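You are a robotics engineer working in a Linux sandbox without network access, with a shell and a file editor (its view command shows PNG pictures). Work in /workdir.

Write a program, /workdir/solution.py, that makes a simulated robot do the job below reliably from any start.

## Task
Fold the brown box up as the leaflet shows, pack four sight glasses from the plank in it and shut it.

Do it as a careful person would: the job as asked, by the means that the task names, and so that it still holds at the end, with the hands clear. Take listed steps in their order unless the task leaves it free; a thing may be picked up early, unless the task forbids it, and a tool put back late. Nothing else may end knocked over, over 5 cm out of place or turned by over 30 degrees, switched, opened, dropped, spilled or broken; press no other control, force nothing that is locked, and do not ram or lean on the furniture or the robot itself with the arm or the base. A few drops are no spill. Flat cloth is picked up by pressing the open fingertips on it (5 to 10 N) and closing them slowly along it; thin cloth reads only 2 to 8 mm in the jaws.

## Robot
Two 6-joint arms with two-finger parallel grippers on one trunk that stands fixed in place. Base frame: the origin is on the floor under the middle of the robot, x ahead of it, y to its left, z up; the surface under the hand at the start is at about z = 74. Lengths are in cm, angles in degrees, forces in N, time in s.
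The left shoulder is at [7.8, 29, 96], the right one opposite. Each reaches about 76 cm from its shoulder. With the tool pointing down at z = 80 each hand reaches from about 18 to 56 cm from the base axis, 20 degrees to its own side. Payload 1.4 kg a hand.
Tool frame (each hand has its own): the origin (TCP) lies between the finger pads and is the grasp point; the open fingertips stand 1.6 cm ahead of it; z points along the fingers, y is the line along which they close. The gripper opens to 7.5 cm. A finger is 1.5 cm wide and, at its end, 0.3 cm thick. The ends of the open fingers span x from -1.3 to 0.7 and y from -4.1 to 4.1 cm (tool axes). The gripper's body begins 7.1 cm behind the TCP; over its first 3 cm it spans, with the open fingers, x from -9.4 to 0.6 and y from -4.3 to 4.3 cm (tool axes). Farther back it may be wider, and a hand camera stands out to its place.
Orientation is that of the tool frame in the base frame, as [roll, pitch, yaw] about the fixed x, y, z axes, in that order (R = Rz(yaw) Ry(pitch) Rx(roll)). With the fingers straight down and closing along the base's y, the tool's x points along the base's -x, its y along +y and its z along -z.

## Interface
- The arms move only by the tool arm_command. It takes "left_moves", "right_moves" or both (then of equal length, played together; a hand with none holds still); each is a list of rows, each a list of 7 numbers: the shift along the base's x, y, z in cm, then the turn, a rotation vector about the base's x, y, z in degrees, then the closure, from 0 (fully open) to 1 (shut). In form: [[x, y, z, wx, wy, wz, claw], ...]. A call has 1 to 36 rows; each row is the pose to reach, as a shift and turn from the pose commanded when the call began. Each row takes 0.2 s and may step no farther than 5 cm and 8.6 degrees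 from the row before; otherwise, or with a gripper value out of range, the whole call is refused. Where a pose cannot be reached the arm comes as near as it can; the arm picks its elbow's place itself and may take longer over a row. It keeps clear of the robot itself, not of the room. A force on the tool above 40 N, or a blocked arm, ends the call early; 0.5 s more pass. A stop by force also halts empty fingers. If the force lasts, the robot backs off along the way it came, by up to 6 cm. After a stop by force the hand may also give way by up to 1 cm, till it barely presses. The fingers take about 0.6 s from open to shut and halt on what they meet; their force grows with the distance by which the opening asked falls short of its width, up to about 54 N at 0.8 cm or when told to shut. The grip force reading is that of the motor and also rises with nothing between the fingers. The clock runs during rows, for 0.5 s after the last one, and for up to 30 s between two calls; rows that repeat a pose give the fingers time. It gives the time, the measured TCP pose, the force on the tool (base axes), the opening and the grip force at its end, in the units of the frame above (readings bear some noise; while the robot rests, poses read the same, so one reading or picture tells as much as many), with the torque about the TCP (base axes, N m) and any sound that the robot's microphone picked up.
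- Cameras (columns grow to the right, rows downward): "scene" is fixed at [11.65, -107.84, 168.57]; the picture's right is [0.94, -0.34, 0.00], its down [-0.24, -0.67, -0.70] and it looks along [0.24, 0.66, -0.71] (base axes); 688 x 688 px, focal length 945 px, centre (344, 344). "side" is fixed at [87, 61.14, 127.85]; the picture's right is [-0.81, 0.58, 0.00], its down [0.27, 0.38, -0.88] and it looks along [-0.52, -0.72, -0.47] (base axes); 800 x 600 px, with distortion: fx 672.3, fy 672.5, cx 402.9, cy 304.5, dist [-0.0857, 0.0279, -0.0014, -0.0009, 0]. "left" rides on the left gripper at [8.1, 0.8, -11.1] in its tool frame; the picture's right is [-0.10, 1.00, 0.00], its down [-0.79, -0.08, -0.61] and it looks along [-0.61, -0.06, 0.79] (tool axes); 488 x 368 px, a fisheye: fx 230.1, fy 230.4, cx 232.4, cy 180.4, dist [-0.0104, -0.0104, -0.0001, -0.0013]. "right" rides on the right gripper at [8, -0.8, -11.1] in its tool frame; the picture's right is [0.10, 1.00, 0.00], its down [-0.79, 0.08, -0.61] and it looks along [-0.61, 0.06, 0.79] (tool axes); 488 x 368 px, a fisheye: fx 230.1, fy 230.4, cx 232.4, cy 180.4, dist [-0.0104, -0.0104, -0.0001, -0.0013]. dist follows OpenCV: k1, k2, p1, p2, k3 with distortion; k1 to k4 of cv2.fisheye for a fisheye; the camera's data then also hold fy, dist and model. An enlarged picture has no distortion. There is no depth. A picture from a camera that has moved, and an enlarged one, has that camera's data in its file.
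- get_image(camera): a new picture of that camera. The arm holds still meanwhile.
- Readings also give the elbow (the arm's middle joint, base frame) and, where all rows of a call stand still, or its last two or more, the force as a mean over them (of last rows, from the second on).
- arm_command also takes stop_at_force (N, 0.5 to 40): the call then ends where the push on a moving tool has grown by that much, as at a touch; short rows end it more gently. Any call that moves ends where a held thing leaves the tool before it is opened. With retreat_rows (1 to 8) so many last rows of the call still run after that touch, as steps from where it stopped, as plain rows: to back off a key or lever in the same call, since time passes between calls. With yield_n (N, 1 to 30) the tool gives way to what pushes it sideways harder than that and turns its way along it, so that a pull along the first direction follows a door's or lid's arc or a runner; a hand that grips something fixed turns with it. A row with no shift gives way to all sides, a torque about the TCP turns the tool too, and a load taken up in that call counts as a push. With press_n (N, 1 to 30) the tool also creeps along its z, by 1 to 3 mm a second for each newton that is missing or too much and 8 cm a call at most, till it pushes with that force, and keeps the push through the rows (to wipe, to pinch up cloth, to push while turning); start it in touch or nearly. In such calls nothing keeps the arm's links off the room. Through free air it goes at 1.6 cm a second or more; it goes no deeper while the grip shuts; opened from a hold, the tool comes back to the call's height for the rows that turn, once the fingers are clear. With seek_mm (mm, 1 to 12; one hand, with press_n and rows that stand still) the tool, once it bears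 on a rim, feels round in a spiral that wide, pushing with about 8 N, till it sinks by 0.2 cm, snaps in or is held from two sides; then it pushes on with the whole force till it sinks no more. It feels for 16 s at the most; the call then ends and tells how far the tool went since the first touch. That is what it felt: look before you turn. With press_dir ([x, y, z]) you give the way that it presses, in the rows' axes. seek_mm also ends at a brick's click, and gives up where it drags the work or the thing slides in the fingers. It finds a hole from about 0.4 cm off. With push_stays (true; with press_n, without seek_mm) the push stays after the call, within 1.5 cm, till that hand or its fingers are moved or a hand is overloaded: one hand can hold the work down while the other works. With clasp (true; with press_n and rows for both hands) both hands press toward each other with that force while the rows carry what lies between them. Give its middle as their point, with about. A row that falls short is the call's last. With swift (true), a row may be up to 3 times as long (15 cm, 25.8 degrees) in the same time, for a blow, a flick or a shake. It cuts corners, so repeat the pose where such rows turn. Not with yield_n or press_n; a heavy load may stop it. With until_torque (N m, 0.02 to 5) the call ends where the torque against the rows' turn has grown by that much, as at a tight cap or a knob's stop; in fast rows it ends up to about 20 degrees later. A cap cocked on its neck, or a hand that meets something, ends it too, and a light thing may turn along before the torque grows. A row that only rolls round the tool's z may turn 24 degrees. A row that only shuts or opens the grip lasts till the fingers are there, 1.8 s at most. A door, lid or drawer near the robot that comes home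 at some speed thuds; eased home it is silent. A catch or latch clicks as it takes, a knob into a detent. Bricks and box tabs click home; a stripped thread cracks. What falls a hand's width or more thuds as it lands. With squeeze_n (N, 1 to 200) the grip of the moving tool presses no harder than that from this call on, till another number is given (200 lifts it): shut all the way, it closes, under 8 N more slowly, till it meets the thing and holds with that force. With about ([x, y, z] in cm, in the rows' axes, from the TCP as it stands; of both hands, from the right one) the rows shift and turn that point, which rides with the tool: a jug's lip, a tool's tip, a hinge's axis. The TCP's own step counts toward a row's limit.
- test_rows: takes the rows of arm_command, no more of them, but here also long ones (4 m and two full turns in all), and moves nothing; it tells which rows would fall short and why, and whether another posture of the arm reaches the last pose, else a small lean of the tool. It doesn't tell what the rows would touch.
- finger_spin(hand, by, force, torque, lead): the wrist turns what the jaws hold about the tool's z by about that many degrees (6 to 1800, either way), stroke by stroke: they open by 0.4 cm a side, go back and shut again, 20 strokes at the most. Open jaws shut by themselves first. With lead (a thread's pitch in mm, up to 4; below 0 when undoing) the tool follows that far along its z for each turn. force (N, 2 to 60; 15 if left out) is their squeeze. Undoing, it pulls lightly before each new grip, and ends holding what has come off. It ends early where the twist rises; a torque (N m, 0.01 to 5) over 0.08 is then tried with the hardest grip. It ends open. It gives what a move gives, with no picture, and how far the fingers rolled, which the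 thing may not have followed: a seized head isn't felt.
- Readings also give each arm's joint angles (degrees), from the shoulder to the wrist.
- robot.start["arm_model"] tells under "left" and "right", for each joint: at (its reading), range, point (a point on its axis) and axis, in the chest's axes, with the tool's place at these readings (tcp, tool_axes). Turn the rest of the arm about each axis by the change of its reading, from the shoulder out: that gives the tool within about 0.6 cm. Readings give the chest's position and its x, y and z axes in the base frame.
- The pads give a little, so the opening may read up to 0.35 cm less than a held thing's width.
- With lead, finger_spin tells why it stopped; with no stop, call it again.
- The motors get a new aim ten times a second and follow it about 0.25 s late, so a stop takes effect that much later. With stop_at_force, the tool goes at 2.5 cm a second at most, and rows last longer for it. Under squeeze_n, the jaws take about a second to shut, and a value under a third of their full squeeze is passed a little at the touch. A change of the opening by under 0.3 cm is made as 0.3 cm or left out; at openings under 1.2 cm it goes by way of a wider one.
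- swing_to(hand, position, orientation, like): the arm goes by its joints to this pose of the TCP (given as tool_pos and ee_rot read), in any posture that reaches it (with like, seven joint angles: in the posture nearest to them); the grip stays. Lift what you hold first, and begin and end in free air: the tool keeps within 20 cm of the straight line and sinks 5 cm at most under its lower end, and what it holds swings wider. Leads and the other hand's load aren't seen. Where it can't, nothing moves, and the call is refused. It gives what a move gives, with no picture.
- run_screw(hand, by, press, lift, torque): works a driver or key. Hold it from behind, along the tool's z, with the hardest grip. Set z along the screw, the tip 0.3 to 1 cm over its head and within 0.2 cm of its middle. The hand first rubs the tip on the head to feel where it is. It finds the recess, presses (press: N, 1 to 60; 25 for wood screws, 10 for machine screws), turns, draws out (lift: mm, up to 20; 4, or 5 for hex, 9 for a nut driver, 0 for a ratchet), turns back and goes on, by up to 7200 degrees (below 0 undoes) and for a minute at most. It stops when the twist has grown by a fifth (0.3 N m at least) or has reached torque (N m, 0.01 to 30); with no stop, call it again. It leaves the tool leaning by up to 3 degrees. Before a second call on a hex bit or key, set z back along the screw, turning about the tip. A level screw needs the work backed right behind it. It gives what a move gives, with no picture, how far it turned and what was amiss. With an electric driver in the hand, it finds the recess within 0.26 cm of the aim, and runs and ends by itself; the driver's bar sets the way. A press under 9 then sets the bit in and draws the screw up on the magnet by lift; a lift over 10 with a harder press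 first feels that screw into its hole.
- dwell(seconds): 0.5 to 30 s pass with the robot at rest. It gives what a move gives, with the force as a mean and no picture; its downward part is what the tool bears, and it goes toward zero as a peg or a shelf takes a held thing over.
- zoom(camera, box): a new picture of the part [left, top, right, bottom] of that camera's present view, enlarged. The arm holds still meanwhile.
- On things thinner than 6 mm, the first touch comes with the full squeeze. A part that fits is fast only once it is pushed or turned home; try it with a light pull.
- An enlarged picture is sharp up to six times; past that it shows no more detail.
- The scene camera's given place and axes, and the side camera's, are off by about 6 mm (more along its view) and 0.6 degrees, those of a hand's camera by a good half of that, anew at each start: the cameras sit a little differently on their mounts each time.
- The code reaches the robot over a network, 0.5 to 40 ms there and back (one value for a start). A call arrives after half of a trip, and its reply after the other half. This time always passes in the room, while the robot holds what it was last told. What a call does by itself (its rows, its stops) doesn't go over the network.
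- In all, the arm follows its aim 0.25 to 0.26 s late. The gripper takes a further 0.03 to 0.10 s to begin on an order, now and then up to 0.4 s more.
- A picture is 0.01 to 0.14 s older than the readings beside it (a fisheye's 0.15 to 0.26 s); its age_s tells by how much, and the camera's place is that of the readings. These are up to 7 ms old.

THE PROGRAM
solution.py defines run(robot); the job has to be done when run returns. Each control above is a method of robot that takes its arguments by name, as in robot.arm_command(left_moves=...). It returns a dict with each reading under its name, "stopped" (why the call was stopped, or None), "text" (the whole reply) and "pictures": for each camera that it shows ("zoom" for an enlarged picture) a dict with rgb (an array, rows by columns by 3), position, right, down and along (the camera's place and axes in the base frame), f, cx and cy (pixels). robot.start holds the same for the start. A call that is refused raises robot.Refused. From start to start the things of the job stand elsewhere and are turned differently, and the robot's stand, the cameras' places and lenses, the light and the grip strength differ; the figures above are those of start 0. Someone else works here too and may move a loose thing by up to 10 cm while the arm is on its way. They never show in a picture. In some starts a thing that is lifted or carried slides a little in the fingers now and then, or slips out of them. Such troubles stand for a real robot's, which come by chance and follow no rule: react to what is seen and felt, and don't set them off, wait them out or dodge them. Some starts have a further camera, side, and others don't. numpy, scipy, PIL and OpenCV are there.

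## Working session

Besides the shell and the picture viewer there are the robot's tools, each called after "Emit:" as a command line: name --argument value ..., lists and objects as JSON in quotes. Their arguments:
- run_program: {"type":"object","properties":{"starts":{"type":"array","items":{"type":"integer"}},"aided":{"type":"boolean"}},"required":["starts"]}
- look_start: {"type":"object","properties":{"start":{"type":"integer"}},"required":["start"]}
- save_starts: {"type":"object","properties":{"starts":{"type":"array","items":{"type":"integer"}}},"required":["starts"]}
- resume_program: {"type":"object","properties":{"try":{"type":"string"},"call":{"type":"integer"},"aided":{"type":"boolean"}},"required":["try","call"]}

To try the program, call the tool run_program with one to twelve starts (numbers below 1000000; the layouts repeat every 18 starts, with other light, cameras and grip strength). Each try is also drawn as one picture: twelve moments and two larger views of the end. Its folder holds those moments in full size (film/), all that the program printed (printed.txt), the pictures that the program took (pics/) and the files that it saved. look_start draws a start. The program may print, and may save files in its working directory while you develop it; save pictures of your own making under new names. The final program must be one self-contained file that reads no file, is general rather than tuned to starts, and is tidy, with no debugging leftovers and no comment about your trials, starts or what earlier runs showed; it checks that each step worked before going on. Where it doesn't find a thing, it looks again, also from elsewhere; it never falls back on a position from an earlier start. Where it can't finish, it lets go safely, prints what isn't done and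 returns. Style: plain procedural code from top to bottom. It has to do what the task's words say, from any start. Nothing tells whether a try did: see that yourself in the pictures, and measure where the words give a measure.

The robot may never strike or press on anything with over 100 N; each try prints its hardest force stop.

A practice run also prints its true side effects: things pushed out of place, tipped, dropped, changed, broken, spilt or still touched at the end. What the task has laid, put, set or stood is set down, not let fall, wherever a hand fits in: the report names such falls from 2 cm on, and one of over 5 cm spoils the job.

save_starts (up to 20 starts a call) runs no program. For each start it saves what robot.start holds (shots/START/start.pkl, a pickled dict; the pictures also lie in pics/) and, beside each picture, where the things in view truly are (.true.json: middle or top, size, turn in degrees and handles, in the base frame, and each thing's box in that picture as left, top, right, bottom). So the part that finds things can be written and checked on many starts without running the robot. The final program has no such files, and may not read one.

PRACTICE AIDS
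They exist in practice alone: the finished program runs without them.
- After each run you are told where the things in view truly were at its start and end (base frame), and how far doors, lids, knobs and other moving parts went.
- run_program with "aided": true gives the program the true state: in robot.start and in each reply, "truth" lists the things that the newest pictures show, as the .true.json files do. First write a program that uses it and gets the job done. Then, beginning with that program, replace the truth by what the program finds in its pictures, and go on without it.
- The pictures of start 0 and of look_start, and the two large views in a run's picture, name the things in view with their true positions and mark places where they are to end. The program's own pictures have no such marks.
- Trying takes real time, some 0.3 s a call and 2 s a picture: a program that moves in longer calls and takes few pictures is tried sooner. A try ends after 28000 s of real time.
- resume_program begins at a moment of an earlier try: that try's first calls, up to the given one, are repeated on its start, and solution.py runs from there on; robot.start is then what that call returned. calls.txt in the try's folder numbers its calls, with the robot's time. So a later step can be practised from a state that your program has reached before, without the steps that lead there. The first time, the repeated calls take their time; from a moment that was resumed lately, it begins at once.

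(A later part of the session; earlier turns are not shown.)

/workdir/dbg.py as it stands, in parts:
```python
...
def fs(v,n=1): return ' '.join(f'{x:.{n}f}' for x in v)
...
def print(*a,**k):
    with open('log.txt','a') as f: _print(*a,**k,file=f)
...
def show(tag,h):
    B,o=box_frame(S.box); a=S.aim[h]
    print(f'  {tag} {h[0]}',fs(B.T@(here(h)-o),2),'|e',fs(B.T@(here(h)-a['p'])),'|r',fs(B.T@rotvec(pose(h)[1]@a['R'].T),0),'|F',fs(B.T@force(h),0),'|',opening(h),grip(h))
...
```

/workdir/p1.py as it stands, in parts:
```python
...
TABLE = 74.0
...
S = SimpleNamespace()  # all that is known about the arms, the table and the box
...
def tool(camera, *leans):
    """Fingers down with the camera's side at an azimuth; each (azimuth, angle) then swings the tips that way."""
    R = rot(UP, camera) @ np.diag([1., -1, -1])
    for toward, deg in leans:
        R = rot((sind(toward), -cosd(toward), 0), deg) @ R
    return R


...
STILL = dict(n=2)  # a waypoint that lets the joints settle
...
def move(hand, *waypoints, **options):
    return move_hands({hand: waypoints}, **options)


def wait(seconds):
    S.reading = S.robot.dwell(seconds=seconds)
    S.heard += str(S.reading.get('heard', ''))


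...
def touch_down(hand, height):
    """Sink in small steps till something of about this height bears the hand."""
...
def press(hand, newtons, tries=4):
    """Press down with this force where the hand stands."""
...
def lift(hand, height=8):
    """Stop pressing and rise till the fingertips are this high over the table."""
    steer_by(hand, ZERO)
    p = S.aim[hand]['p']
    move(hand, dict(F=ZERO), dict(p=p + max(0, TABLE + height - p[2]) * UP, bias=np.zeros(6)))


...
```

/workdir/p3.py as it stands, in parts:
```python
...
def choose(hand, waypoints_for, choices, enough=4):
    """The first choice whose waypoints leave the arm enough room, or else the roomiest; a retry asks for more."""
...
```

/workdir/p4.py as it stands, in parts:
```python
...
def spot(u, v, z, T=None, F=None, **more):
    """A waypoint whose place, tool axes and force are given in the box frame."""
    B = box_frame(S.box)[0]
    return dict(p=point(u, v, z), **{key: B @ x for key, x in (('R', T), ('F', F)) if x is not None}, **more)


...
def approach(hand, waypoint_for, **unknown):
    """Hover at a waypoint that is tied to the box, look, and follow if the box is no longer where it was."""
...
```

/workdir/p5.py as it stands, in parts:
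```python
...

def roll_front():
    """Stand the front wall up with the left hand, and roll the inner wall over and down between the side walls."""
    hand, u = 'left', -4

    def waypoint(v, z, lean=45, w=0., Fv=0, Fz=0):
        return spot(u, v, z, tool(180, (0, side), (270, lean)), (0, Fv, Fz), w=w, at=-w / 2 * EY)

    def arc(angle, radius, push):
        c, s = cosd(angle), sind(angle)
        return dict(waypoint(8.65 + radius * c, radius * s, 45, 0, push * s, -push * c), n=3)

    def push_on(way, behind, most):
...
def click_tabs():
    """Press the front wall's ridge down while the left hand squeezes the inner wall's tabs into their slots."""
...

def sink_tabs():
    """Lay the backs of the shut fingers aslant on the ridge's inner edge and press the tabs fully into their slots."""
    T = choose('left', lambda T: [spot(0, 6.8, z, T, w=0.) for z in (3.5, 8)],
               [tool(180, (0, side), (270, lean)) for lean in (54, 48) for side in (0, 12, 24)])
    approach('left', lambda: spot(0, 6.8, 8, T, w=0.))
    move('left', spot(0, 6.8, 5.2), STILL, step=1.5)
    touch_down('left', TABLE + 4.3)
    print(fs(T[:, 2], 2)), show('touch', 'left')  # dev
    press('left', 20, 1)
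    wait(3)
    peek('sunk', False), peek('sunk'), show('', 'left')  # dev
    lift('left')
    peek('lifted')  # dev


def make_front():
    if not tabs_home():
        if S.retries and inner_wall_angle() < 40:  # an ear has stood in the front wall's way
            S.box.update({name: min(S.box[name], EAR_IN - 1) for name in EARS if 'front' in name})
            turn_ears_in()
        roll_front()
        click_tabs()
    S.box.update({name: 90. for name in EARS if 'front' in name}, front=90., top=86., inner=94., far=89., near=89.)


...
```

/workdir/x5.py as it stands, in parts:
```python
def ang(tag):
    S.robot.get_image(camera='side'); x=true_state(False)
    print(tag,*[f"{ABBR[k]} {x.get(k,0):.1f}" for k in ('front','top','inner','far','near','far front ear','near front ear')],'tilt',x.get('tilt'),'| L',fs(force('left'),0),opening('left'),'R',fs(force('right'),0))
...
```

```bash
cd /workdir && sed -n '/^def run/,$p' p7.py && grep -n "def let_go" -A16 p*.py && grep -n "def pinch_front" -A28 p*.py && grep -n "def move_hands" -A75 p*.py | head -130
```

```text
def run(robot):
    begin(robot)
    for i, (_, step, panels) in enumerate(STEPS):
        if not succeeds(step, panels):
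            print('Not done:', '; '.join(task for task, _, _ in STEPS[i:]))
            return
    print('The box is folded, packed and shut.')
p1.py:374:def let_go(hand, w=4.):
p1.py-375-    move(hand, dict(p=here(hand), w=w, F=ZERO, n=3), squeeze_n=200)
p1.py-376-    lift(hand)
p4.py:58:def pinch_front(hand):
p4.py-59-    pinch(hand, 0, 8.35, [tool(180, (0, lean)) for lean in (25, 15, 35, 5, 45)], 1.6, 3 * CARD)
p4.py-60-
p4.py-61-
p4.py-62-def carried(hand, states):
p4.py-63-    """Waypoints that take the box, which the hand holds, through these states; the last becomes the box's."""
p4.py-64-    (B, origin), aim = box_frame(S.box), S.aim[hand]
p4.py-65-    waypoints = []
p4.py-66-    for state in states:
p4.py-67-        start = S.box
p4.py-68-        for t in (1 / 3, 2 / 3, 1):
p4.py-69-            S.box = {**start, **{key: start[key] + t * (state[key] - start[key]) for key in state}}
p4.py-70-            waypoints.append(spot(*(aim['p'] - origin) @ B, B.T @ aim['R']))
p4.py-71-    return waypoints
p4.py-72-
p4.py-73-
p4.py-74-def tipped_back(box, angle):
p4.py-75-    """The state of a box that stood like this and is tipped about the back wall's crease."""
p4.py-76-    B, origin = box_frame(box)
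p4.py-77-    crease = np.array([0, -8.68, CARD / 2])
p4.py-78-    return frame_numbers(B @ rot(EX, angle), origin + B @ (crease - rot(EX, angle) @ crease))
p4.py-79-
p4.py-80-
p4.py-81-def free_place(x, y, psi=None):
p4.py-82-    """The place nearest to a wished one that the box can slide to without meeting anything; psi None: no turn."""
p4.py-83-    B, origin = box_frame(S.box)
p4.py-84-    rim = (in_room(S.box, RIM[::5], RIM_PANEL[::5]) - origin) @ B
p4.py-85-    now = np.array([S.box['x'], S.box['y'], S.box['psi']])
p4.py-86-    turns = [now[2]] if psi is None else psi + np.arange(-20, 31, 5)
p1.py:269:def move_hands(waypoints, step=3.5, turn=7.5, restarts=5, **options):
p1.py-270-    """Take one hand or both through waypoints. Tells whether they got through without a stop by force."""
p1.py-271-    aims = {hand: aims_through(hand, ways, step, turn) for hand, ways in waypoints.items()}
p1.py-272-    rows, last = [], {hand: S.motors[hand] for hand in aims}
p1.py-273-    for i in range(max(map(len, aims.values()))):
p1.py-274-        aim = {hand: aims[hand][min(i, len(aims[hand]) - 1)] for hand in aims}
p1.py-275-        q = {hand: overcome_friction(hand, command_for(hand, aim[hand])) for hand in aims}
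p1.py-276-        n = max(strides(links(hand, last[hand]), links(hand, q[hand]), 4.5, 8.45) for hand in aims)
p1.py-277-        n += n > 1
p1.py-278-        rows += [{hand: (aim[hand], last[hand] + (q[hand] - last[hand]) * k / n) for hand in aims}
p1.py-279-                 for k in range(1, n + 1)]
p1.py-280-        last = q
p1.py-281-    while rows:
p1.py-282-        batch, moves = rows[:36], {}
p1.py-283-        for hand in aims:
p1.py-284-            (p0, R0), (p, R) = S.sent[hand], links(hand, [row[hand][1] for row in batch])[:2]
p1.py-285-            claw = [np.clip(1 - row[hand][0]['w'] / OPEN, 0, 1) for row in batch]
p1.py-286-            shift = p - p0 - 1.6 * (R[..., 2] - R0[:, 2])
p1.py-287-            moves[hand + '_moves'] = np.c_[shift, rotvec(R @ R0.T), claw].tolist()
p1.py-288-        S.reading = S.robot.arm_command(**moves, **options)
p1.py-289-        S.heard += str(S.reading.get('heard', ''))
p1.py-290-        for hand in aims:
p1.py-291-            S.aim[hand], S.motors[hand] = batch[-1][hand]
p1.py-292-            S.sent[hand] = links(hand, S.motors[hand])[:2]
p1.py-293-        short = [str(text) for key, text in S.reading.items() if 'out of reach' in key]
p1.py-294-        why = S.reading['stopped'] or ' '.join(short)
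p1.py-295-        if why:
p1.py-296-            for hand in HANDS if 'limit' in why else aims:
p1.py-297-                take_over(hand, S.aim[hand]['w'])
p1.py-298-            if not restarts or any(float(cm) > 3 for cm in re.findall(r'short by ([\d.]+) cm', why)):
p1.py-299-                raise Trouble('an arm could not get where it was sent')
p1.py-300-            if S.reading['stopped'] and 'left the tool' not in why:
p1.py-301-                return False
p1.py-302-            rest = rows[int(re.search(r'row (\d+)', why)[1]) - (not short):]
p1.py-303-            waypoints = {hand: [row[hand][0] for row in rest] for hand in aims}
p1.py-304-            return not rest or move_hands(waypoints, 4.4, 8.4, restarts - 1, **options)
p1.py-305-        rows = rows[36:]
p1.py-306-    return True
p1.py-307-
p1.py-308-
p1.py-309-def move(hand, *waypoints, **options):
p1.py-310-    return move_hands({hand: waypoints}, **options)
p1.py-311-
p1.py-312-
p1.py-313-def wait(seconds):
p1.py-314-    S.reading = S.robot.dwell(seconds=seconds)
p1.py-315-    S.heard += str(S.reading.get('heard', ''))
p1.py-316-
p1.py-317-
p1.py-318-def trim(hand, tries=3):
p1.py-319-    """Take out what sag and friction leave between the hand and its aim."""
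p1.py-320-    for _ in range(tries):
p1.py-321-        aim = S.aim[hand]
p1.py-322-        if norm(aim['p'] - here(hand)) < .15:
p1.py-323-            return
p1.py-324-        places, axes = links(hand, S.motors[hand])[2:4]
p1.py-325-        effect = np.c_[np.radians(np.cross(axes, aim['p'] - places)), .12 * axes]
p1.py-326-        off = np.r_[aim['p'] - here(hand), .12 * rotvec(aim['R'] @ pose(hand)[1].T)]
p1.py-327-        change = np.linalg.solve(effect @ effect.T + .001 * np.eye(6), effect @ off)
p1.py-328-        bias = aim['bias'] + change / max(1, np.abs(change).max() / 3)
p1.py-329-        move(hand, dict(bias=bias / max(1, np.abs(bias).max() / 6)))
p1.py-330-
p1.py-331-
p1.py-332-def touch_down(hand, height):
p1.py-333-    """Sink in small steps till something of about this height bears the hand."""
p1.py-334-    before = force(hand)[2]
p1.py-335-    for _ in range(14):
p1.py-336-        move(hand, dict(p=S.aim[hand]['p'] - .2 * UP))
p1.py-337-        z = here(hand)[2]
p1.py-338-        if force(hand)[2] - before > (4 if z < height + .3 else 9) and z - S.aim[hand]['p'][2] > .05:
p1.py-339-            return
p1.py-340-    raise Trouble('the hand found nothing to bear on')
p1.py-341-
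p1.py-342-
p1.py-343-def press(hand, newtons, tries=4):
p1.py-344-    """Press down with this force where the hand stands."""
```

```bash
cd /workdir && python3 - <<'E'
s=open('p5.py').read()
a=s.index('def sink_tabs():'); b=s.index('def make_front():')
s=s[:a]+'''def sink_tabs():
    """Lay the backs of the shut fingers aslant on the ridge's inner edge and press the tabs fully into their slots."""
    T = choose('left', lambda T: [spot(0, 7, z, T, w=0.) for z in (2.5, 8)],
               [tool(180, (0, side), (270, 40)) for side in (0, 12, 24)])
    approach('left', lambda: spot(0, 7, 8, T, w=0.))
    move('left', spot(0, 7, 4.8), STILL, step=1.5)
    touch_down('left', TABLE + 4.2)
    print(fs(T[:, 2], 2)), show('touch', 'left')  # dev
    for newtons in (20, 27, 33):
        press('left', newtons, 2)
        show('', 'left')  # dev
    wait(5)
    lift('left')


'''+s[b:]
s=s.replace("        roll_front()\n        click_tabs()\n","        roll_front()\n        click_tabs()\n        sink_tabs()\n")
open('p5.py','w').write(s)
E
cat >> x5.py <<'E'
def exp3():
    S.box.update(top=75.,inner=105.)
    ang('before'); sink_tabs(); ang('once'); sink_tabs(); ang('twice')
E
./mk.py -r 105_start76@809 -x x5.py 'exp3()'
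```

```text
runs/105_start76/cp0809_make_front.pkl 1069.4
```

Emit:
resume_program --try "105_start76" --call 809 --aided true

```text
start 76: the program ran to its end; ended at 1130 s after 60 calls; force stops 0; side effects: none; picture: runs/111_start76/film.png
truly, at the start (base frame, cm): brown box middle [43.4, -29.4, 74.1], turned -161.0 degrees; sight glass middle [48.7, -0.7, 75.8], turned 79.0 degrees; brown box inside top [43.4, -29.6, 74.3], turned -161.0 degrees; sight glass middle [32.7, -0.4, 75.8], turned -1.0 degrees; sight glass middle [40.7, -0.6, 75.8], turned 39.0 degrees; sight glass middle [56.7, -0.9, 75.8], turned 119.0 degrees; brown box right side middle [33.6, -32.8, 74.1], turned to 0.0 degrees (shut 90.0, open 0.0); brown box right front ear middle [30.0, -22.4, 74.1], turned to -0.0 degrees (shut 90.0, open 0.0); brown box front wall middle [39.8, -19.2, 74.1], turned to -0.0 degrees (shut 90.0, open 0.0); brown box wall top middle [39.0, -16.8, 74.1], turned to -0.0 degrees (shut 90.0, open 0.0); brown box right back ear middle [37.2, -42.9, 74.1], turned to 0.0 degrees (shut 90.0, open 0.0); brown box inner wall middle [38.2, -14.5, 74.1], turned to 0.0 degrees (shut 90.0, open 0.0); brown box back wall middle [46.9, -39.6, 74.1], turned to -0.0 degrees (shut 90.0, open 0.0); brown box left side middle [53.1, -26.0, 74.1], turned to 0.0 degrees (shut 90.0, open 0.0); brown box left front ear middle [49.4, -15.6, 74.1], turned to -0.0 degrees (shut 90.0, open 0.0); brown box right lid wing middle [41.6, -52.7, 74.1], turned to 0.0 degrees (shut 90.0, open 0.0)
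truly, at the end (base frame, cm): brown box middle [39.4, -15.5, 74.1], turned 179.0 degrees; sight glass middle [48.7, -0.7, 75.8], turned 79.0 degrees; brown box inside top [39.4, -15.7, 74.3], turned 179.0 degrees; sight glass middle [32.7, -0.4, 75.8], turned -1.0 degrees; sight glass middle [40.7, -0.5, 75.8], turned 39.0 degrees; sight glass middle [56.7, -0.9, 75.8], turned 119.0 degrees; brown box wall top middle [39.6, -7.2, 78.4], turned to 92.3 degrees (shut 90.0, open 0.0); brown box inner wall middle [39.6, -7.5, 76.3], turned to 86.7 degrees (shut 90.0, open 0.0); brown box front wall middle [39.6, -6.8, 76.3], turned to 89.3 degrees (shut 90.0, open 0.0); brown box left front ear middle [45.0, -7.3, 76.3], turned to 89.5 degrees (shut 90.0, open 0.0); plank middle [44.7, -0.6, 74.4], turned -91.0 degrees; brown box right side middle [31.3, -15.4, 76.3], turned to 89.7 degrees (shut 90.0, open 0.0); brown box left side middle [47.6, -15.6, 76.3], turned to 89.7 degrees (shut 90.0, open 0.0); brown box right back ear middle [33.6, -23.8, 76.3], turned to 88.3 degrees (shut 90.0, open 0.0); brown box left back ear middle [45.0, -24.1, 76.3], turned to 86.2 degrees (shut 90.0, open 0.0); brown box back wall middle [39.2, -26.3, 74.2], turned to 2.4 degrees (shut 90.0, open 0.0)
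truly, parts that move: brown box right side turns from 90 (shut) to 0 (open) degrees: 0 at the start, 0 to 89.7 on the way, 89.7 at the end; brown box right front ear turns from 90 (shut) to 0 (open) degrees: -0 at the start, -0 to 90 on the way, 89.5 at the end; brown box front wall turns from 90 (shut) to 0 (open) degrees: -0 at the start, -0 to 90.6 on the way, 89.3 at the end; brown box wall top turns from 90 (shut) to 0 (open) degrees: -0 at the start, -0 to 93.9 on the way, 92.3 at the end; brown box right back ear turns from 90 (shut) to 0 (open) degrees: 0 at the start, 0 to 88.3 on the way, 88.3 at the end; brown box inner wall turns from 90 (shut) to 0 (open) degrees: 0 at the start, 0 to 99.6 on the way, 86.7 at the end; brown box back wall turns from 90 (shut) to 0 (open) degrees: -0 at the start, -0 to 2.4 on the way, 2.4 at the end; brown box left side turns from 90 (shut) to 0 (open) degrees: 0 at the start, 0 to 89.7 on the way, 89.7 at the end
```

```bash
cd /workdir && cat runs/111_start76/printed.txt | tail -30; ls runs/111_start76; ./mk.py final && awk 'length>120' solution.py | wc -l && cp solution.py old/final_v18.py && diff old/final_v17.py solution.py
```

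```text
calls.txt
cp0869_exp3.pkl
film
film.png
log.txt
look0817.pkl
look0846.pkl
pics
printed.txt
solution.py
trace.txt
0
1386a1387,1399
> def sink_tabs():
>     """Lay the backs of the shut fingers aslant on the ridge's inner edge and press the tabs fully into their slots."""
>     T = choose('left', lambda T: [spot(0, 7, z, T, w=0.) for z in (2.5, 8)],
>                [tool(180, (0, side), (270, 40)) for side in (0, 12, 24)])
>     approach('left', lambda: spot(0, 7, 8, T, w=0.))
>     move('left', spot(0, 7, 4.8), STILL, step=1.5)
>     touch_down('left', TABLE + 4.2)
>     for newtons in (20, 27, 33):
>         press('left', newtons, 2)
>     wait(5)
>     lift('left')
> 
> 
1393a1407
>         sink_tabs()
```

```bash
cd /workdir && tail -30 runs/111_start76/log.txt
```

```text
before fr 89.4 top 79.3 in 99.6 F 88.7 N 88.7 Ffe 89.5 Nfe 89.5 tilt 0 | L 0 0 -1 3.99 R 0 -1 1
== see approach:1012 #817 t1076 box 39.6 -15.8 -2 (e -0.32 0.79 0.6) Fbe 86(76)
-0.00 -0.64 -0.77
  touch l 0.20 6.54 3.52 |e 0.2 -0.5 0.9 |r -1 -1 -0 |F -2 1 5 | 0.0 45.6
   l 0.08 7.01 2.87 |e -0.2 0.2 -0.2 |r 1 -0 0 |F 0 -1 21 | 0.0 45.3
   l 0.05 7.01 2.63 |e 0.1 0.0 -0.0 |r 0 -1 -0 |F 1 -1 25 | 0.0 44.5
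   l -0.19 7.11 1.90 |e -0.0 -0.0 -0.3 |r 1 -0 -0 |F -1 1 33 | 0.0 44.7
once fr 89.3 top 92.2 in 86.9 F 89.7 N 89.7 Ffe 89.5 Nfe 89.5 tilt 0 | L -0 0 -1 0.0 R 0 0 0
== see approach:1012 #846 t1105 box 39.5 -15.6 -1 (e -0.16 0.78 -0.2) Fbe 86(76) top 92(75) in 87(105)
-0.00 -0.64 -0.77
  touch l 0.20 6.35 3.24 |e 0.2 -0.6 1.0 |r -2 -1 -0 |F 0 1 6 | 0.0 45.5
   l -0.05 6.44 2.67 |e -0.2 -0.1 -0.2 |r 0 0 -0 |F 0 0 20 | 0.0 44.6
   l -0.31 6.64 2.26 |e -0.2 0.2 -0.2 |r 1 0 -0 |F 0 0 27 | 0.0 45.0
   l -0.39 6.78 1.75 |e -0.1 0.1 -0.2 |r 0 0 0 |F 1 0 33 | 0.0 44.8
twice fr 89.3 top 92.3 in 86.7 F 89.7 N 89.7 Ffe 89.5 Nfe 89.5 tilt 0 | L -0 0 -2 0.0 R 1 -0 1
-- exp3() done #869 t1130 cpu 2
```

Emit:
run_program --starts '[127,128,129,130,131,132,134,136,138,139,141,142]' --aided false

```text
start 127: the program ran to its end; ended at 1266 s after 891 calls; force stops 0; side effects: none; picture: runs/112_start127/film.png
truly, at the start (base frame, cm): brown box middle [41.3, -15.8, 74.1], turned -160.0 degrees; sight glass middle [47.3, 10.3, 75.8], turned 78.0 degrees; brown box inside top [41.4, -16.0, 74.3], turned -160.0 degrees; sight glass middle [31.3, 10.9, 75.8], turned -2.0 degrees; sight glass middle [55.3, 10.1, 75.8], turned 118.0 degrees; sight glass middle [39.3, 10.6, 75.8], turned 38.0 degrees; brown box right front ear middle [27.9, -9.0, 74.1], turned to -0.0 degrees (shut 90.0, open 0.0); brown box front wall middle [37.6, -5.7, 74.1], turned to -0.0 degrees (shut 90.0, open 0.0); brown box wall top middle [36.8, -3.3, 74.1], turned to -0.0 degrees (shut 90.0, open 0.0); brown box inner wall middle [35.9, -1.0, 74.1], turned to 0.0 degrees (shut 90.0, open 0.0); brown box right side middle [31.6, -19.4, 74.1], turned to 0.0 degrees (shut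 90.0, open 0.0); brown box left front ear middle [47.2, -2.0, 74.1], turned to -0.0 degrees (shut 90.0, open 0.0); brown box left side middle [51.0, -12.3, 74.1], turned to 0.0 degrees (shut 90.0, open 0.0); brown box right back ear middle [35.3, -29.5, 74.1], turned to 0.0 degrees (shut 90.0, open 0.0); brown box back wall middle [45.0, -26.0, 74.1], turned to -0.0 degrees (shut 90.0, open 0.0); plank middle [43.3, 10.5, 74.4], turned -92.0 degrees
truly, at the end (base frame, cm): brown box middle [38.5, -10.8, 74.1], turned 170.0 degrees; sight glass middle [41.9, -15.0, 75.3], turned -9.0 degrees; brown box inside top [38.5, -11.0, 74.3], turned 170.0 degrees; sight glass middle [35.0, -14.0, 75.3], turned -20.0 degrees; sight glass middle [42.7, -8.7, 75.3], turned 15.0 degrees; sight glass middle [36.8, -7.6, 75.3], turned 87.0 degrees; brown box back wall middle [37.0, -19.4, 76.3], turned to 87.4 degrees (shut 90.0, open 0.0); brown box right back ear middle [31.4, -18.0, 76.3], turned to 89.3 degrees (shut 90.0, open 0.0); plank middle [43.3, 10.5, 74.4], turned -92.0 degrees; brown box left back ear middle [42.7, -20.0, 76.3], turned to 89.3 degrees (shut 90.0, open 0.0); brown box lid middle [38.4, -11.5, 78.1], turned to 94.9 degrees (shut 90.0, open 0.0); brown box right front ear middle [34.7, -1.6, 76.3], turned to 89.5 degrees (shut 90.0, open 0.0); brown box wall top middle [40.0, -2.6, 78.5], turned to 88.2 degrees (shut 90.0, open 0.0); brown box right lid wing middle [31.0, -9.9, 76.5], turned to 95.3 degrees (shut 90.0, open 0.0); brown box front wall middle [40.1, -2.2, 76.3], turned to 89.3 degrees (shut 90.0, open 0.0); brown box right side middle [30.5, -9.3, 76.3], turned to 89.5 degrees (shut 90.0, open 0.0)
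truly, parts that move: brown box right front ear turns from 90 (shut) to 0 (open) degrees: -0 at the start, -5.2 to 166.6 on the way, 89.5 at the end; brown box front wall turns from 90 (shut) to 0 (open) degrees: -0 at the start, -0.1 to 91 on the way, 89.3 at the end; brown box wall top turns from 90 (shut) to 0 (open) degrees: -0 at the start, -0.1 to 96.7 on the way, 88.2 at the end; brown box inner wall turns from 90 (shut) to 0 (open) degrees: 0 at the start, -0.1 to 111 on the way, 90.8 at the end; brown box right side turns from 90 (shut) to 0 (open) degrees: 0 at the start, 0 to 136.9 on the way, 89.5 at the end; brown box left front ear turns from 90 (shut) to 0 (open) degrees: -0 at the start, -16.8 to 172 on the way, 89.5 at the end; brown box left side turns from 90 (shut) to 0 (open) degrees: 0 at the start, 0 to 144.5 on the way, 89.6 at the end; brown box right back ear turns from 90 (shut) to 0 (open) degrees: 0 at the start, -4.8 to 165.4 on the way, 89.3 at the end
The box is folded, packed and shut.

start 128: the program ran to its end; ended at 1275 s after 896 calls; force stops 0; side effects: none; picture: runs/112_start128/film.png
truly, at the start (base frame, cm): brown box middle [44.3, -15.9, 74.1], turned -171.0 degrees; sight glass middle [32.2, 11.9, 75.8], turned -4.0 degrees; brown box inside top [44.3, -16.1, 74.3], turned -171.0 degrees; sight glass middle [48.2, 10.9, 75.8], turned 76.0 degrees; sight glass middle [40.2, 11.4, 75.8], turned 36.0 degrees; sight glass middle [56.2, 10.3, 75.8], turned 116.0 degrees; brown box right front ear middle [32.3, -6.7, 74.1], turned to -0.0 degrees (shut 90.0, open 0.0); brown box right side middle [34.1, -17.6, 74.1], turned to 0.0 degrees (shut 90.0, open 0.0); brown box front wall middle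 [42.5, -5.2, 74.1], turned to -0.0 degrees (shut 90.0, open 0.0); brown box wall top middle [42.1, -2.8, 74.1], turned to -0.0 degrees (shut 90.0, open 0.0); brown box inner wall middle [41.7, -0.4, 74.1], turned to 0.0 degrees (shut 90.0, open 0.0); brown box right back ear middle [35.8, -28.2, 74.1], turned to 0.0 degrees (shut 90.0, open 0.0); plank middle [44.2, 11.1, 74.4], turned -94.0 degrees; brown box left front ear middle [52.7, -3.4, 74.1], turned to -0.0 degrees (shut 90.0, open 0.0); brown box back wall middle [46.0, -26.6, 74.1], turned to -0.0 degrees (shut 90.0, open 0.0); brown box left side middle [54.5, -14.3, 74.1], turned to 0.0 degrees (shut 90.0, open 0.0)
truly, at the end (base frame, cm): brown box middle [37.4, -11.4, 74.1], turned 171.0 degrees; sight glass middle [40.6, -15.2, 75.3], turned -16.0 degrees; brown box inside top [37.4, -11.5, 74.3], turned 171.0 degrees; sight glass middle [34.0, -14.7, 75.3], turned -25.0 degrees; sight glass middle [41.5, -9.0, 75.3], turned 12.0 degrees; sight glass middle [35.4, -8.0, 75.3], turned 84.0 degrees; brown box back wall middle [36.0, -20.0, 76.3], turned to 87.2 degrees (shut 90.0, open 0.0); brown box right back ear middle [30.4, -18.7, 76.3], turned to 89.3 degrees (shut 90.0, open 0.0); plank middle [44.2, 11.1, 74.4], turned -94.0 degrees; brown box left back ear middle [41.7, -20.5, 76.3], turned to 89.3 degrees (shut 90.0, open 0.0); brown box lid middle [37.3, -12.1, 78.1], turned to 95.1 degrees (shut 90.0, open 0.0); brown box wall top middle [38.8, -3.1, 78.5], turned to 88.3 degrees (shut 90.0, open 0.0); brown box right front ear middle [33.4, -2.3, 76.3], turned to 89.5 degrees (shut 90.0, open 0.0); brown box front wall middle [38.8, -2.8, 76.3], turned to 89.3 degrees (shut 90.0,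 open 0.0); brown box inner wall middle [38.7, -3.5, 76.4], turned to 90.8 degrees (shut 90.0, open 0.0); brown box right lid wing middle [29.9, -10.6, 76.5], turned to 96.0 degrees (shut 90.0, open 0.0)
truly, parts that move: brown box right front ear turns from 90 (shut) to 0 (open) degrees: -0 at the start, -26.6 to 165.6 on the way, 89.5 at the end; brown box right side turns from 90 (shut) to 0 (open) degrees: 0 at the start, 0 to 145.5 on the way, 89.6 at the end; brown box front wall turns from 90 (shut) to 0 (open) degrees: -0 at the start, -0 to 90.9 on the way, 89.3 at the end; brown box wall top turns from 90 (shut) to 0 (open) degrees: -0 at the start, -0.1 to 96.4 on the way, 88.3 at the end; brown box inner wall turns from 90 (shut) to 0 (open) degrees: 0 at the start, -0.1 to 110.9 on the way, 90.8 at the end; brown box right back ear turns from 90 (shut) to 0 (open) degrees: 0 at the start, -26.6 to 165.8 on the way, 89.3 at the end; brown box left front ear turns from 90 (shut) to 0 (open) degrees: -0 at the start, -19.5 to 169.9 on the way, 89.5 at the end; brown box back wall turns from 90 (shut) to 0 (open) degrees: -0 at the start, -3.2 to 90.6 on the way, 87.2 at the end
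The box is folded, packed and shut.

start 129: the program ran to its end; ended at 1425 s after 1021 calls; force stops 0; side effects: none; picture: runs/112_start129/film.png
truly, at the start (base frame, cm): brown box middle [39.5, -18.9, 74.1], turned 171.0 degrees; sight glass middle [50.7, 9.3, 75.8], turned 118.0 degrees; brown box inside top [39.5, -19.0, 74.3], turned 171.0 degrees; sight glass middle [34.7, 9.8, 75.8], turned 38.0 degrees; sight glass middle [26.7, 10.0, 75.8], turned -2.0 degrees; sight glass middle [42.7, 9.6, 75.8], turned 78.0 degrees; plank middle [38.7, 9.7, 74.4], turned -92.0 degrees; brown box right side middle [29.4, -17.2, 74.1], turned to 0.0 degrees (shut 90.0, open 0.0); brown box right front ear middle [31.2, -6.3, 74.1], turned to -0.0 degrees (shut 90.0, open 0.0); brown box front wall middle [41.3, -8.2, 74.1], turned to -0.0 degrees (shut 90.0, open 0.0); brown box wall top middle [41.7, -5.7, 74.1], turned to -0.0 degrees (shut 90.0, open 0.0); brown box right back ear middle [27.6, -27.8, 74.1], turned to 0.0 degrees (shut 90.0, open 0.0); brown box inner wall middle [42.1, -3.3, 74.1], turned to 0.0 degrees (shut 90.0, open 0.0); brown box back wall middle [37.8, -29.5, 74.1], turned to -0.0 degrees (shut 90.0, open 0.0); brown box left side middle [49.7, -20.5, 74.1], turned to 0.0 degrees (shut 90.0, open 0.0); brown box left front ear middle [51.5, -9.7, 74.1], turned to -0.0 degrees (shut 90.0, open 0.0)
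truly, at the end (base frame, cm): brown box middle [38.5, -10.4, 74.1], turned 169.0 degrees; brown box inside top [38.5, -10.5, 74.3], turned 169.0 degrees; sight glass middle [35.9, -13.5, 75.3], turned 34.0 degrees; sight glass middle [42.8, -8.0, 75.3], turned 18.0 degrees; sight glass middle [36.7, -7.0, 75.3], turned 90.0 degrees; brown box right back ear middle [31.3, -17.5, 76.3], turned to 89.3 degrees (shut 90.0, open 0.0); brown box back wall middle [36.9, -19.0, 76.3], turned to 87.3 degrees (shut 90.0, open 0.0); plank middle [38.7, 9.7, 74.4], turned -92.0 degrees; brown box left back ear middle [42.6, -19.6, 76.3], turned to 89.4 degrees (shut 90.0, open 0.0); brown box lid middle [38.4, -11.1, 78.1], turned to 95.1 degrees (shut 90.0, open 0.0); brown box wall top middle [40.1, -2.2, 78.5], turned to 88.5 degrees (shut 90.0, open 0.0); brown box right lid wing middle [31.0, -9.4, 76.5], turned to 95.4 degrees (shut 90.0, open 0.0); brown box front wall middle [40.2, -1.8, 76.3], turned to 89.3 degrees (shut 90.0, open 0.0); brown box right side middle [30.5, -8.8, 76.3], turned to 89.6 degrees (shut 90.0, open 0.0); brown box inner wall middle [40.0, -2.5, 76.4], turned to 90.6 degrees (shut 90.0, open 0.0); brown box lid flap middle [39.9, -3.0, 76.1], turned to 84.5 degrees (shut 90.0, open 0.0)
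truly, parts that move: brown box right side turns from 90 (shut) to 0 (open) degrees: 0 at the start, 0 to 140 on the way, 89.6 at the end; brown box right front ear turns from 90 (shut) to 0 (open) degrees: -0 at the start, -11.8 to 157.5 on the way, 89.5 at the end; brown box front wall turns from 90 (shut) to 0 (open) degrees: -0 at the start, -0.1 to 90.9 on the way, 89.3 at the end; brown box wall top turns from 90 (shut) to 0 (open) degrees: -0 at the start, -0.1 to 96.4 on the way, 88.5 at the end; brown box right back ear turns from 90 (shut) to 0 (open) degrees: 0 at the start, -13.2 to 167.8 on the way, 89.3 at the end; brown box inner wall turns from 90 (shut) to 0 (open) degrees: 0 at the start, -0.1 to 110.5 on the way, 90.6 at the end; brown box back wall turns from 90 (shut) to 0 (open) degrees: -0 at the start, -3.5 to 90.6 on the way, 87.3 at the end; brown box left side turns from 90 (shut) to 0 (open) degrees: 0 at the start, 0 to 139.1 on the way, 89.6 at the end
Trouble: the box is not to be seen as it should be
The box is folded, packed and shut.

start 130: the program ran to its end; ended at 1494 s after 1098 calls; force stops 0; side effects: none; picture: runs/112_start130/film.png
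truly, at the start (base frame, cm): brown box middle [43.4, -29.4, 74.1], turned -161.0 degrees; sight glass middle [48.7, -0.7, 75.8], turned 79.0 degrees; brown box inside top [43.4, -29.6, 74.3], turned -161.0 degrees; sight glass middle [32.7, -0.4, 75.8], turned -1.0 degrees; sight glass middle [40.7, -0.6, 75.8], turned 39.0 degrees; sight glass middle [56.7, -0.9, 75.8], turned 119.0 degrees; brown box right front ear middle [30.0, -22.4, 74.1], turned to -0.0 degrees (shut 90.0, open 0.0); brown box right side middle [33.6, -32.8, 74.1], turned to 0.0 degrees (shut 90.0, open 0.0); brown box front wall middle [39.8, -19.2, 74.1], turned to -0.0 degrees (shut 90.0, open 0.0); brown box wall top middle [39.0, -16.8, 74.1], turned to -0.0 degrees (shut 90.0, open 0.0); brown box inner wall middle [38.2, -14.5, 74.1], turned to 0.0 degrees (shut 90.0, open 0.0); brown box right back ear middle [37.2, -42.9, 74.1], turned to 0.0 degrees (shut 90.0, open 0.0); brown box left front ear middle [49.4, -15.6, 74.1], turned to -0.0 degrees (shut 90.0, open 0.0); brown box left side middle [53.1, -26.0, 74.1], turned to 0.0 degrees (shut 90.0, open 0.0); brown box back wall middle [46.9, -39.6, 74.1], turned to -0.0 degrees (shut 90.0, open 0.0); plank middle [44.7, -0.6, 74.4], turned -91.0 degrees
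truly, at the end (base frame, cm): brown box middle [36.9, -17.2, 74.1], turned 169.0 degrees; sight glass middle [39.7, -21.4, 75.3], turned -9.0 degrees; brown box inside top [36.8, -17.4, 74.3], turned 169.0 degrees; sight glass middle [33.5, -20.8, 75.3], turned 28.0 degrees; sight glass middle [40.8, -15.1, 75.3], turned 22.0 degrees; sight glass middle [34.7, -13.8, 75.3], turned 143.0 degrees; brown box right back ear middle [29.6, -24.3, 76.3], turned to 89.3 degrees (shut 90.0, open 0.0); brown box back wall middle [35.2, -25.8, 76.3], turned to 87.3 degrees (shut 90.0, open 0.0); brown box left back ear middle [40.9, -26.5, 76.3], turned to 89.3 degrees (shut 90.0, open 0.0); brown box lid middle [36.7, -17.9, 78.1], turned to 95.1 degrees (shut 90.0, open 0.0); plank middle [44.6, -0.6, 74.4], turned -91.0 degrees; brown box right lid wing middle [29.4, -16.2, 76.5], turned to 95.3 degrees (shut 90.0, open 0.0); brown box wall top middle [38.5, -9.0, 78.5], turned to 89.8 degrees (shut 90.0, open 0.0); brown box right front ear middle [33.1, -8.0, 76.3], turned to 89.5 degrees (shut 90.0, open 0.0); brown box right side middle [28.9, -15.6, 76.3], turned to 89.6 degrees (shut 90.0, open 0.0); brown box front wall middle [38.6, -8.7, 76.3], turned to 89.3 degrees (shut 90.0, open 0.0)
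truly, parts that move: brown box right front ear turns from 90 (shut) to 0 (open) degrees: -0 at the start, -12.3 to 165.7 on the way, 89.5 at the end; brown box right side turns from 90 (shut) to 0 (open) degrees: 0 at the start, 0 to 140.1 on the way, 89.6 at the end; brown box front wall turns from 90 (shut) to 0 (open) degrees: -0 at the start, -0.9 to 91.2 on the way, 89.3 at the end; brown box wall top turns from 90 (shut) to 0 (open) degrees: -0 at the start, -0.4 to 95 on the way, 89.8 at the end; brown box inner wall turns from 90 (shut) to 0 (open) degrees: 0 at the start, 0 to 110.7 on the way, 89.3 at the end; brown box right back ear turns from 90 (shut) to 0 (open) degrees: 0 at the start, -12 to 169.5 on the way, 89.3 at the end; brown box left front ear turns from 90 (shut) to 0 (open) degrees: -0 at the start, -13.4 to 172 on the way, 89.5 at the end; brown box left side turns from 90 (shut) to 0 (open) degrees: 0 at the start, 0 to 140.8 on the way, 89.5 at the end
The box is folded, packed and shut.

start 131: the program ran to its end; ended at 1430 s after 1031 calls; force stops 2, the hardest at 40 N; side effects: none; picture: runs/112_start131/film.png
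truly, at the start (base frame, cm): brown box middle [34.1, -11.3, 74.1], turned 148.0 degrees; sight glass middle [38.9, 15.9, 75.8], turned 80.0 degrees; brown box inside top [34.1, -11.4, 74.3], turned 148.0 degrees; sight glass middle [22.9, 15.8, 75.8], turned 0.0 degrees; sight glass middle [30.9, 15.9, 75.8], turned 40.0 degrees; sight glass middle [46.9, 16.0, 75.8], turned 120.0 degrees; brown box right side middle [25.4, -5.9, 74.1], turned to 0.0 degrees (shut 90.0, open 0.0); brown box right front ear middle [31.1, 3.5, 74.1], turned to -0.0 degrees (shut 90.0, open 0.0); brown box right back ear middle [19.7, -15.1, 74.1], turned to 0.0 degrees (shut 90.0, open 0.0); brown box front wall middle [39.8, -2.1, 74.1], turned to -0.0 degrees (shut 90.0, open 0.0); brown box wall top middle [41.1, 0.0, 74.1], turned to -0.0 degrees (shut 90.0, open 0.0); brown box back wall middle [28.5, -20.5, 74.1], turned to -0.0 degrees (shut 90.0, open 0.0); brown box inner wall middle [42.4, 2.1, 74.1], turned to 0.0 degrees (shut 90.0, open 0.0); plank middle [34.9, 15.9, 74.4], turned -90.0 degrees; brown box left side middle [42.9, -16.7, 74.1], turned to 0.0 degrees (shut 90.0, open 0.0); brown box left front ear middle [48.7, -7.3, 74.1], turned to -0.0 degrees (shut 90.0, open 0.0)
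truly, at the end (base frame, cm): brown box middle [37.4, -11.9, 74.1], turned 158.0 degrees; sight glass middle [39.9, -16.5, 75.3], turned 37.0 degrees; brown box inside top [37.4, -12.1, 74.3], turned 158.0 degrees; sight glass middle [33.6, -14.1, 75.3], turned 45.0 degrees; sight glass middle [42.1, -11.0, 75.3], turned 42.0 degrees; sight glass middle [36.0, -8.6, 75.3], turned -142.0 degrees; plank middle [34.9, 15.9, 74.4], turned -90.0 degrees; brown box back wall middle [34.2, -20.1, 76.3], turned to 87.3 degrees (shut 90.0, open 0.0); brown box left back ear middle [39.6, -21.8, 76.3], turned to 89.3 degrees (shut 90.0, open 0.0); brown box right back ear middle [29.0, -17.5, 76.3], turned to 89.3 degrees (shut 90.0, open 0.0); brown box right front ear middle [35.5, -2.1, 76.3], turned to 89.5 degrees (shut 90.0, open 0.0); brown box lid middle [37.2, -12.6, 78.1], turned to 94.9 degrees (shut 90.0, open 0.0); brown box wall top middle [40.5, -4.2, 78.5], turned to 87.4 degrees (shut 90.0, open 0.0); white plug middle [44.6, -41.5, 74.6], turned -90.0 degrees; brown box left lid wing middle [44.3, -15.2, 76.5], turned to 93.9 degrees (shut 90.0, open 0.0); brown box front wall middle [40.7, -3.9, 76.3], turned to 89.3 degrees (shut 90.0, open 0.0)
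truly, parts that move: brown box right side turns from 90 (shut) to 0 (open) degrees: 0 at the start, 0 to 138.9 on the way, 89.6 at the end; brown box right front ear turns from 90 (shut) to 0 (open) degrees: -0 at the start, -9.5 to 161.5 on the way, 89.5 at the end; brown box right back ear turns from 90 (shut) to 0 (open) degrees: 0 at the start, -10.7 to 159 on the way, 89.3 at the end; brown box front wall turns from 90 (shut) to 0 (open) degrees: -0 at the start, -0.1 to 90.9 on the way, 89.3 at the end; brown box wall top turns from 90 (shut) to 0 (open) degrees: -0 at the start, -0.1 to 97.5 on the way, 87.4 at the end; brown box back wall turns from 90 (shut) to 0 (open) degrees: -0 at the start, -2.2 to 90.6 on the way, 87.3 at the end; brown box inner wall turns from 90 (shut) to 0 (open) degrees: 0 at the start, 0 to 108.9 on the way, 91.6 at the end; brown box left side turns from 90 (shut) to 0 (open) degrees: 0 at the start, 0 to 137.7 on the way, 89.6 at the end
Trouble: the box is not to be seen as it should be
The box is folded, packed and shut.

start 132: the program ran to its end; ended at 1493 s after 1090 calls; force stops 2, the hardest at 40 N; side effects: none; picture: runs/112_start132/film.png
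truly, at the start (base frame, cm): brown box middle [45.3, -13.4, 74.1], turned -148.0 degrees; sight glass middle [47.6, 14.6, 75.8], turned 76.0 degrees; brown box inside top [45.4, -13.5, 74.3], turned -148.0 degrees; sight glass middle [39.6, 15.2, 75.8], turned 36.0 degrees; sight glass middle [55.6, 14.0, 75.8], turned 116.0 degrees; sight glass middle [31.7, 15.8, 75.8], turned -4.0 degrees; brown box right front ear middle [30.7, -9.6, 74.1], turned to -0.0 degrees (shut 90.0, open 0.0); brown box front wall middle [39.5, -4.2, 74.1], turned to -0.0 degrees (shut 90.0, open 0.0); brown box wall top middle [38.2, -2.1, 74.1], turned to -0.0 degrees (shut 90.0, open 0.0); brown box inner wall middle [36.9, 0.0, 74.1], turned to 0.0 degrees (shut 90.0, open 0.0); brown box right side middle [36.6, -18.9, 74.1], turned to 0.0 degrees (shut 90.0, open 0.0); plank middle [43.6, 14.9, 74.4], turned -94.0 degrees; brown box left front ear middle [48.1, 1.5, 74.1], turned to -0.0 degrees (shut 90.0, open 0.0); brown box right back ear middle [42.4, -28.0, 74.1], turned to 0.0 degrees (shut 90.0, open 0.0); brown box left side middle [54.0, -7.9, 74.1], turned to 0.0 degrees (shut 90.0, open 0.0); brown box back wall middle [51.1, -22.5, 74.1], turned to -0.0 degrees (shut 90.0, open 0.0)
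truly, at the end (base frame, cm): brown box middle [37.6, -12.1, 74.1], turned 172.0 degrees; sight glass middle [40.6, -16.4, 75.3], turned -19.0 degrees; brown box inside top [37.5, -12.3, 74.3], turned 172.0 degrees; sight glass middle [34.1, -15.7, 75.3], turned 11.0 degrees; sight glass middle [41.2, -10.0, 75.3], turned 8.0 degrees; sight glass middle [35.1, -8.9, 75.3], turned 81.0 degrees; brown box back wall middle [36.4, -20.8, 76.3], turned to 87.2 degrees (shut 90.0, open 0.0); brown box right back ear middle [30.8, -19.6, 76.3], turned to 89.3 degrees (shut 90.0, open 0.0); plank middle [43.6, 14.9, 74.4], turned -94.0 degrees; brown box left back ear middle [42.1, -21.2, 76.3], turned to 89.5 degrees (shut 90.0, open 0.0); brown box lid middle [37.5, -12.8, 78.1], turned to 95.1 degrees (shut 90.0, open 0.0); brown box wall top middle [38.7, -3.9, 78.5], turned to 89.1 degrees (shut 90.0, open 0.0); brown box right front ear middle [33.3, -3.1, 76.3], turned to 89.5 degrees (shut 90.0, open 0.0); brown box right lid wing middle [30.0, -11.6, 76.5], turned to 95.3 degrees (shut 90.0, open 0.0); brown box front wall middle [38.7, -3.5, 76.3], turned to 89.3 degrees (shut 90.0, open 0.0); brown box right side middle [29.5, -11.0, 76.3], turned to 89.6 degrees (shut 90.0, open 0.0)
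truly, parts that move: brown box right front ear turns from 90 (shut) to 0 (open) degrees: -0 at the start, -8.5 to 166.8 on the way, 89.5 at the end; brown box front wall turns from 90 (shut) to 0 (open) degrees: -0 at the start, -2.7 to 91.4 on the way, 89.3 at the end; brown box wall top turns from 90 (shut) to 0 (open) degrees: -0 at the start, -0.2 to 94 on the way, 89.1 at the end; brown box inner wall turns from 90 (shut) to 0 (open) degrees: 0 at the start, 0 to 112 on the way, 90.5 at the end; brown box right side turns from 90 (shut) to 0 (open) degrees: 0 at the start, 0 to 139.4 on the way, 89.6 at the end; brown box left front ear turns from 90 (shut) to 0 (open) degrees: -0 at the start, -32.6 to 172 on the way, 89.5 at the end; brown box right back ear turns from 90 (shut) to 0 (open) degrees: 0 at the start, -8.5 to 167.1 on the way, 89.3 at the end; brown box left side turns from 90 (shut) to 0 (open) degrees: 0 at the start, 0 to 148.5 on the way, 89.6 at the end
The box is folded, packed and shut.

start 134: the program ran to its end; ended at 1268 s after 919 calls; force stops 1, the hardest at 44 N; side effects: none; picture: runs/112_start134/film.png
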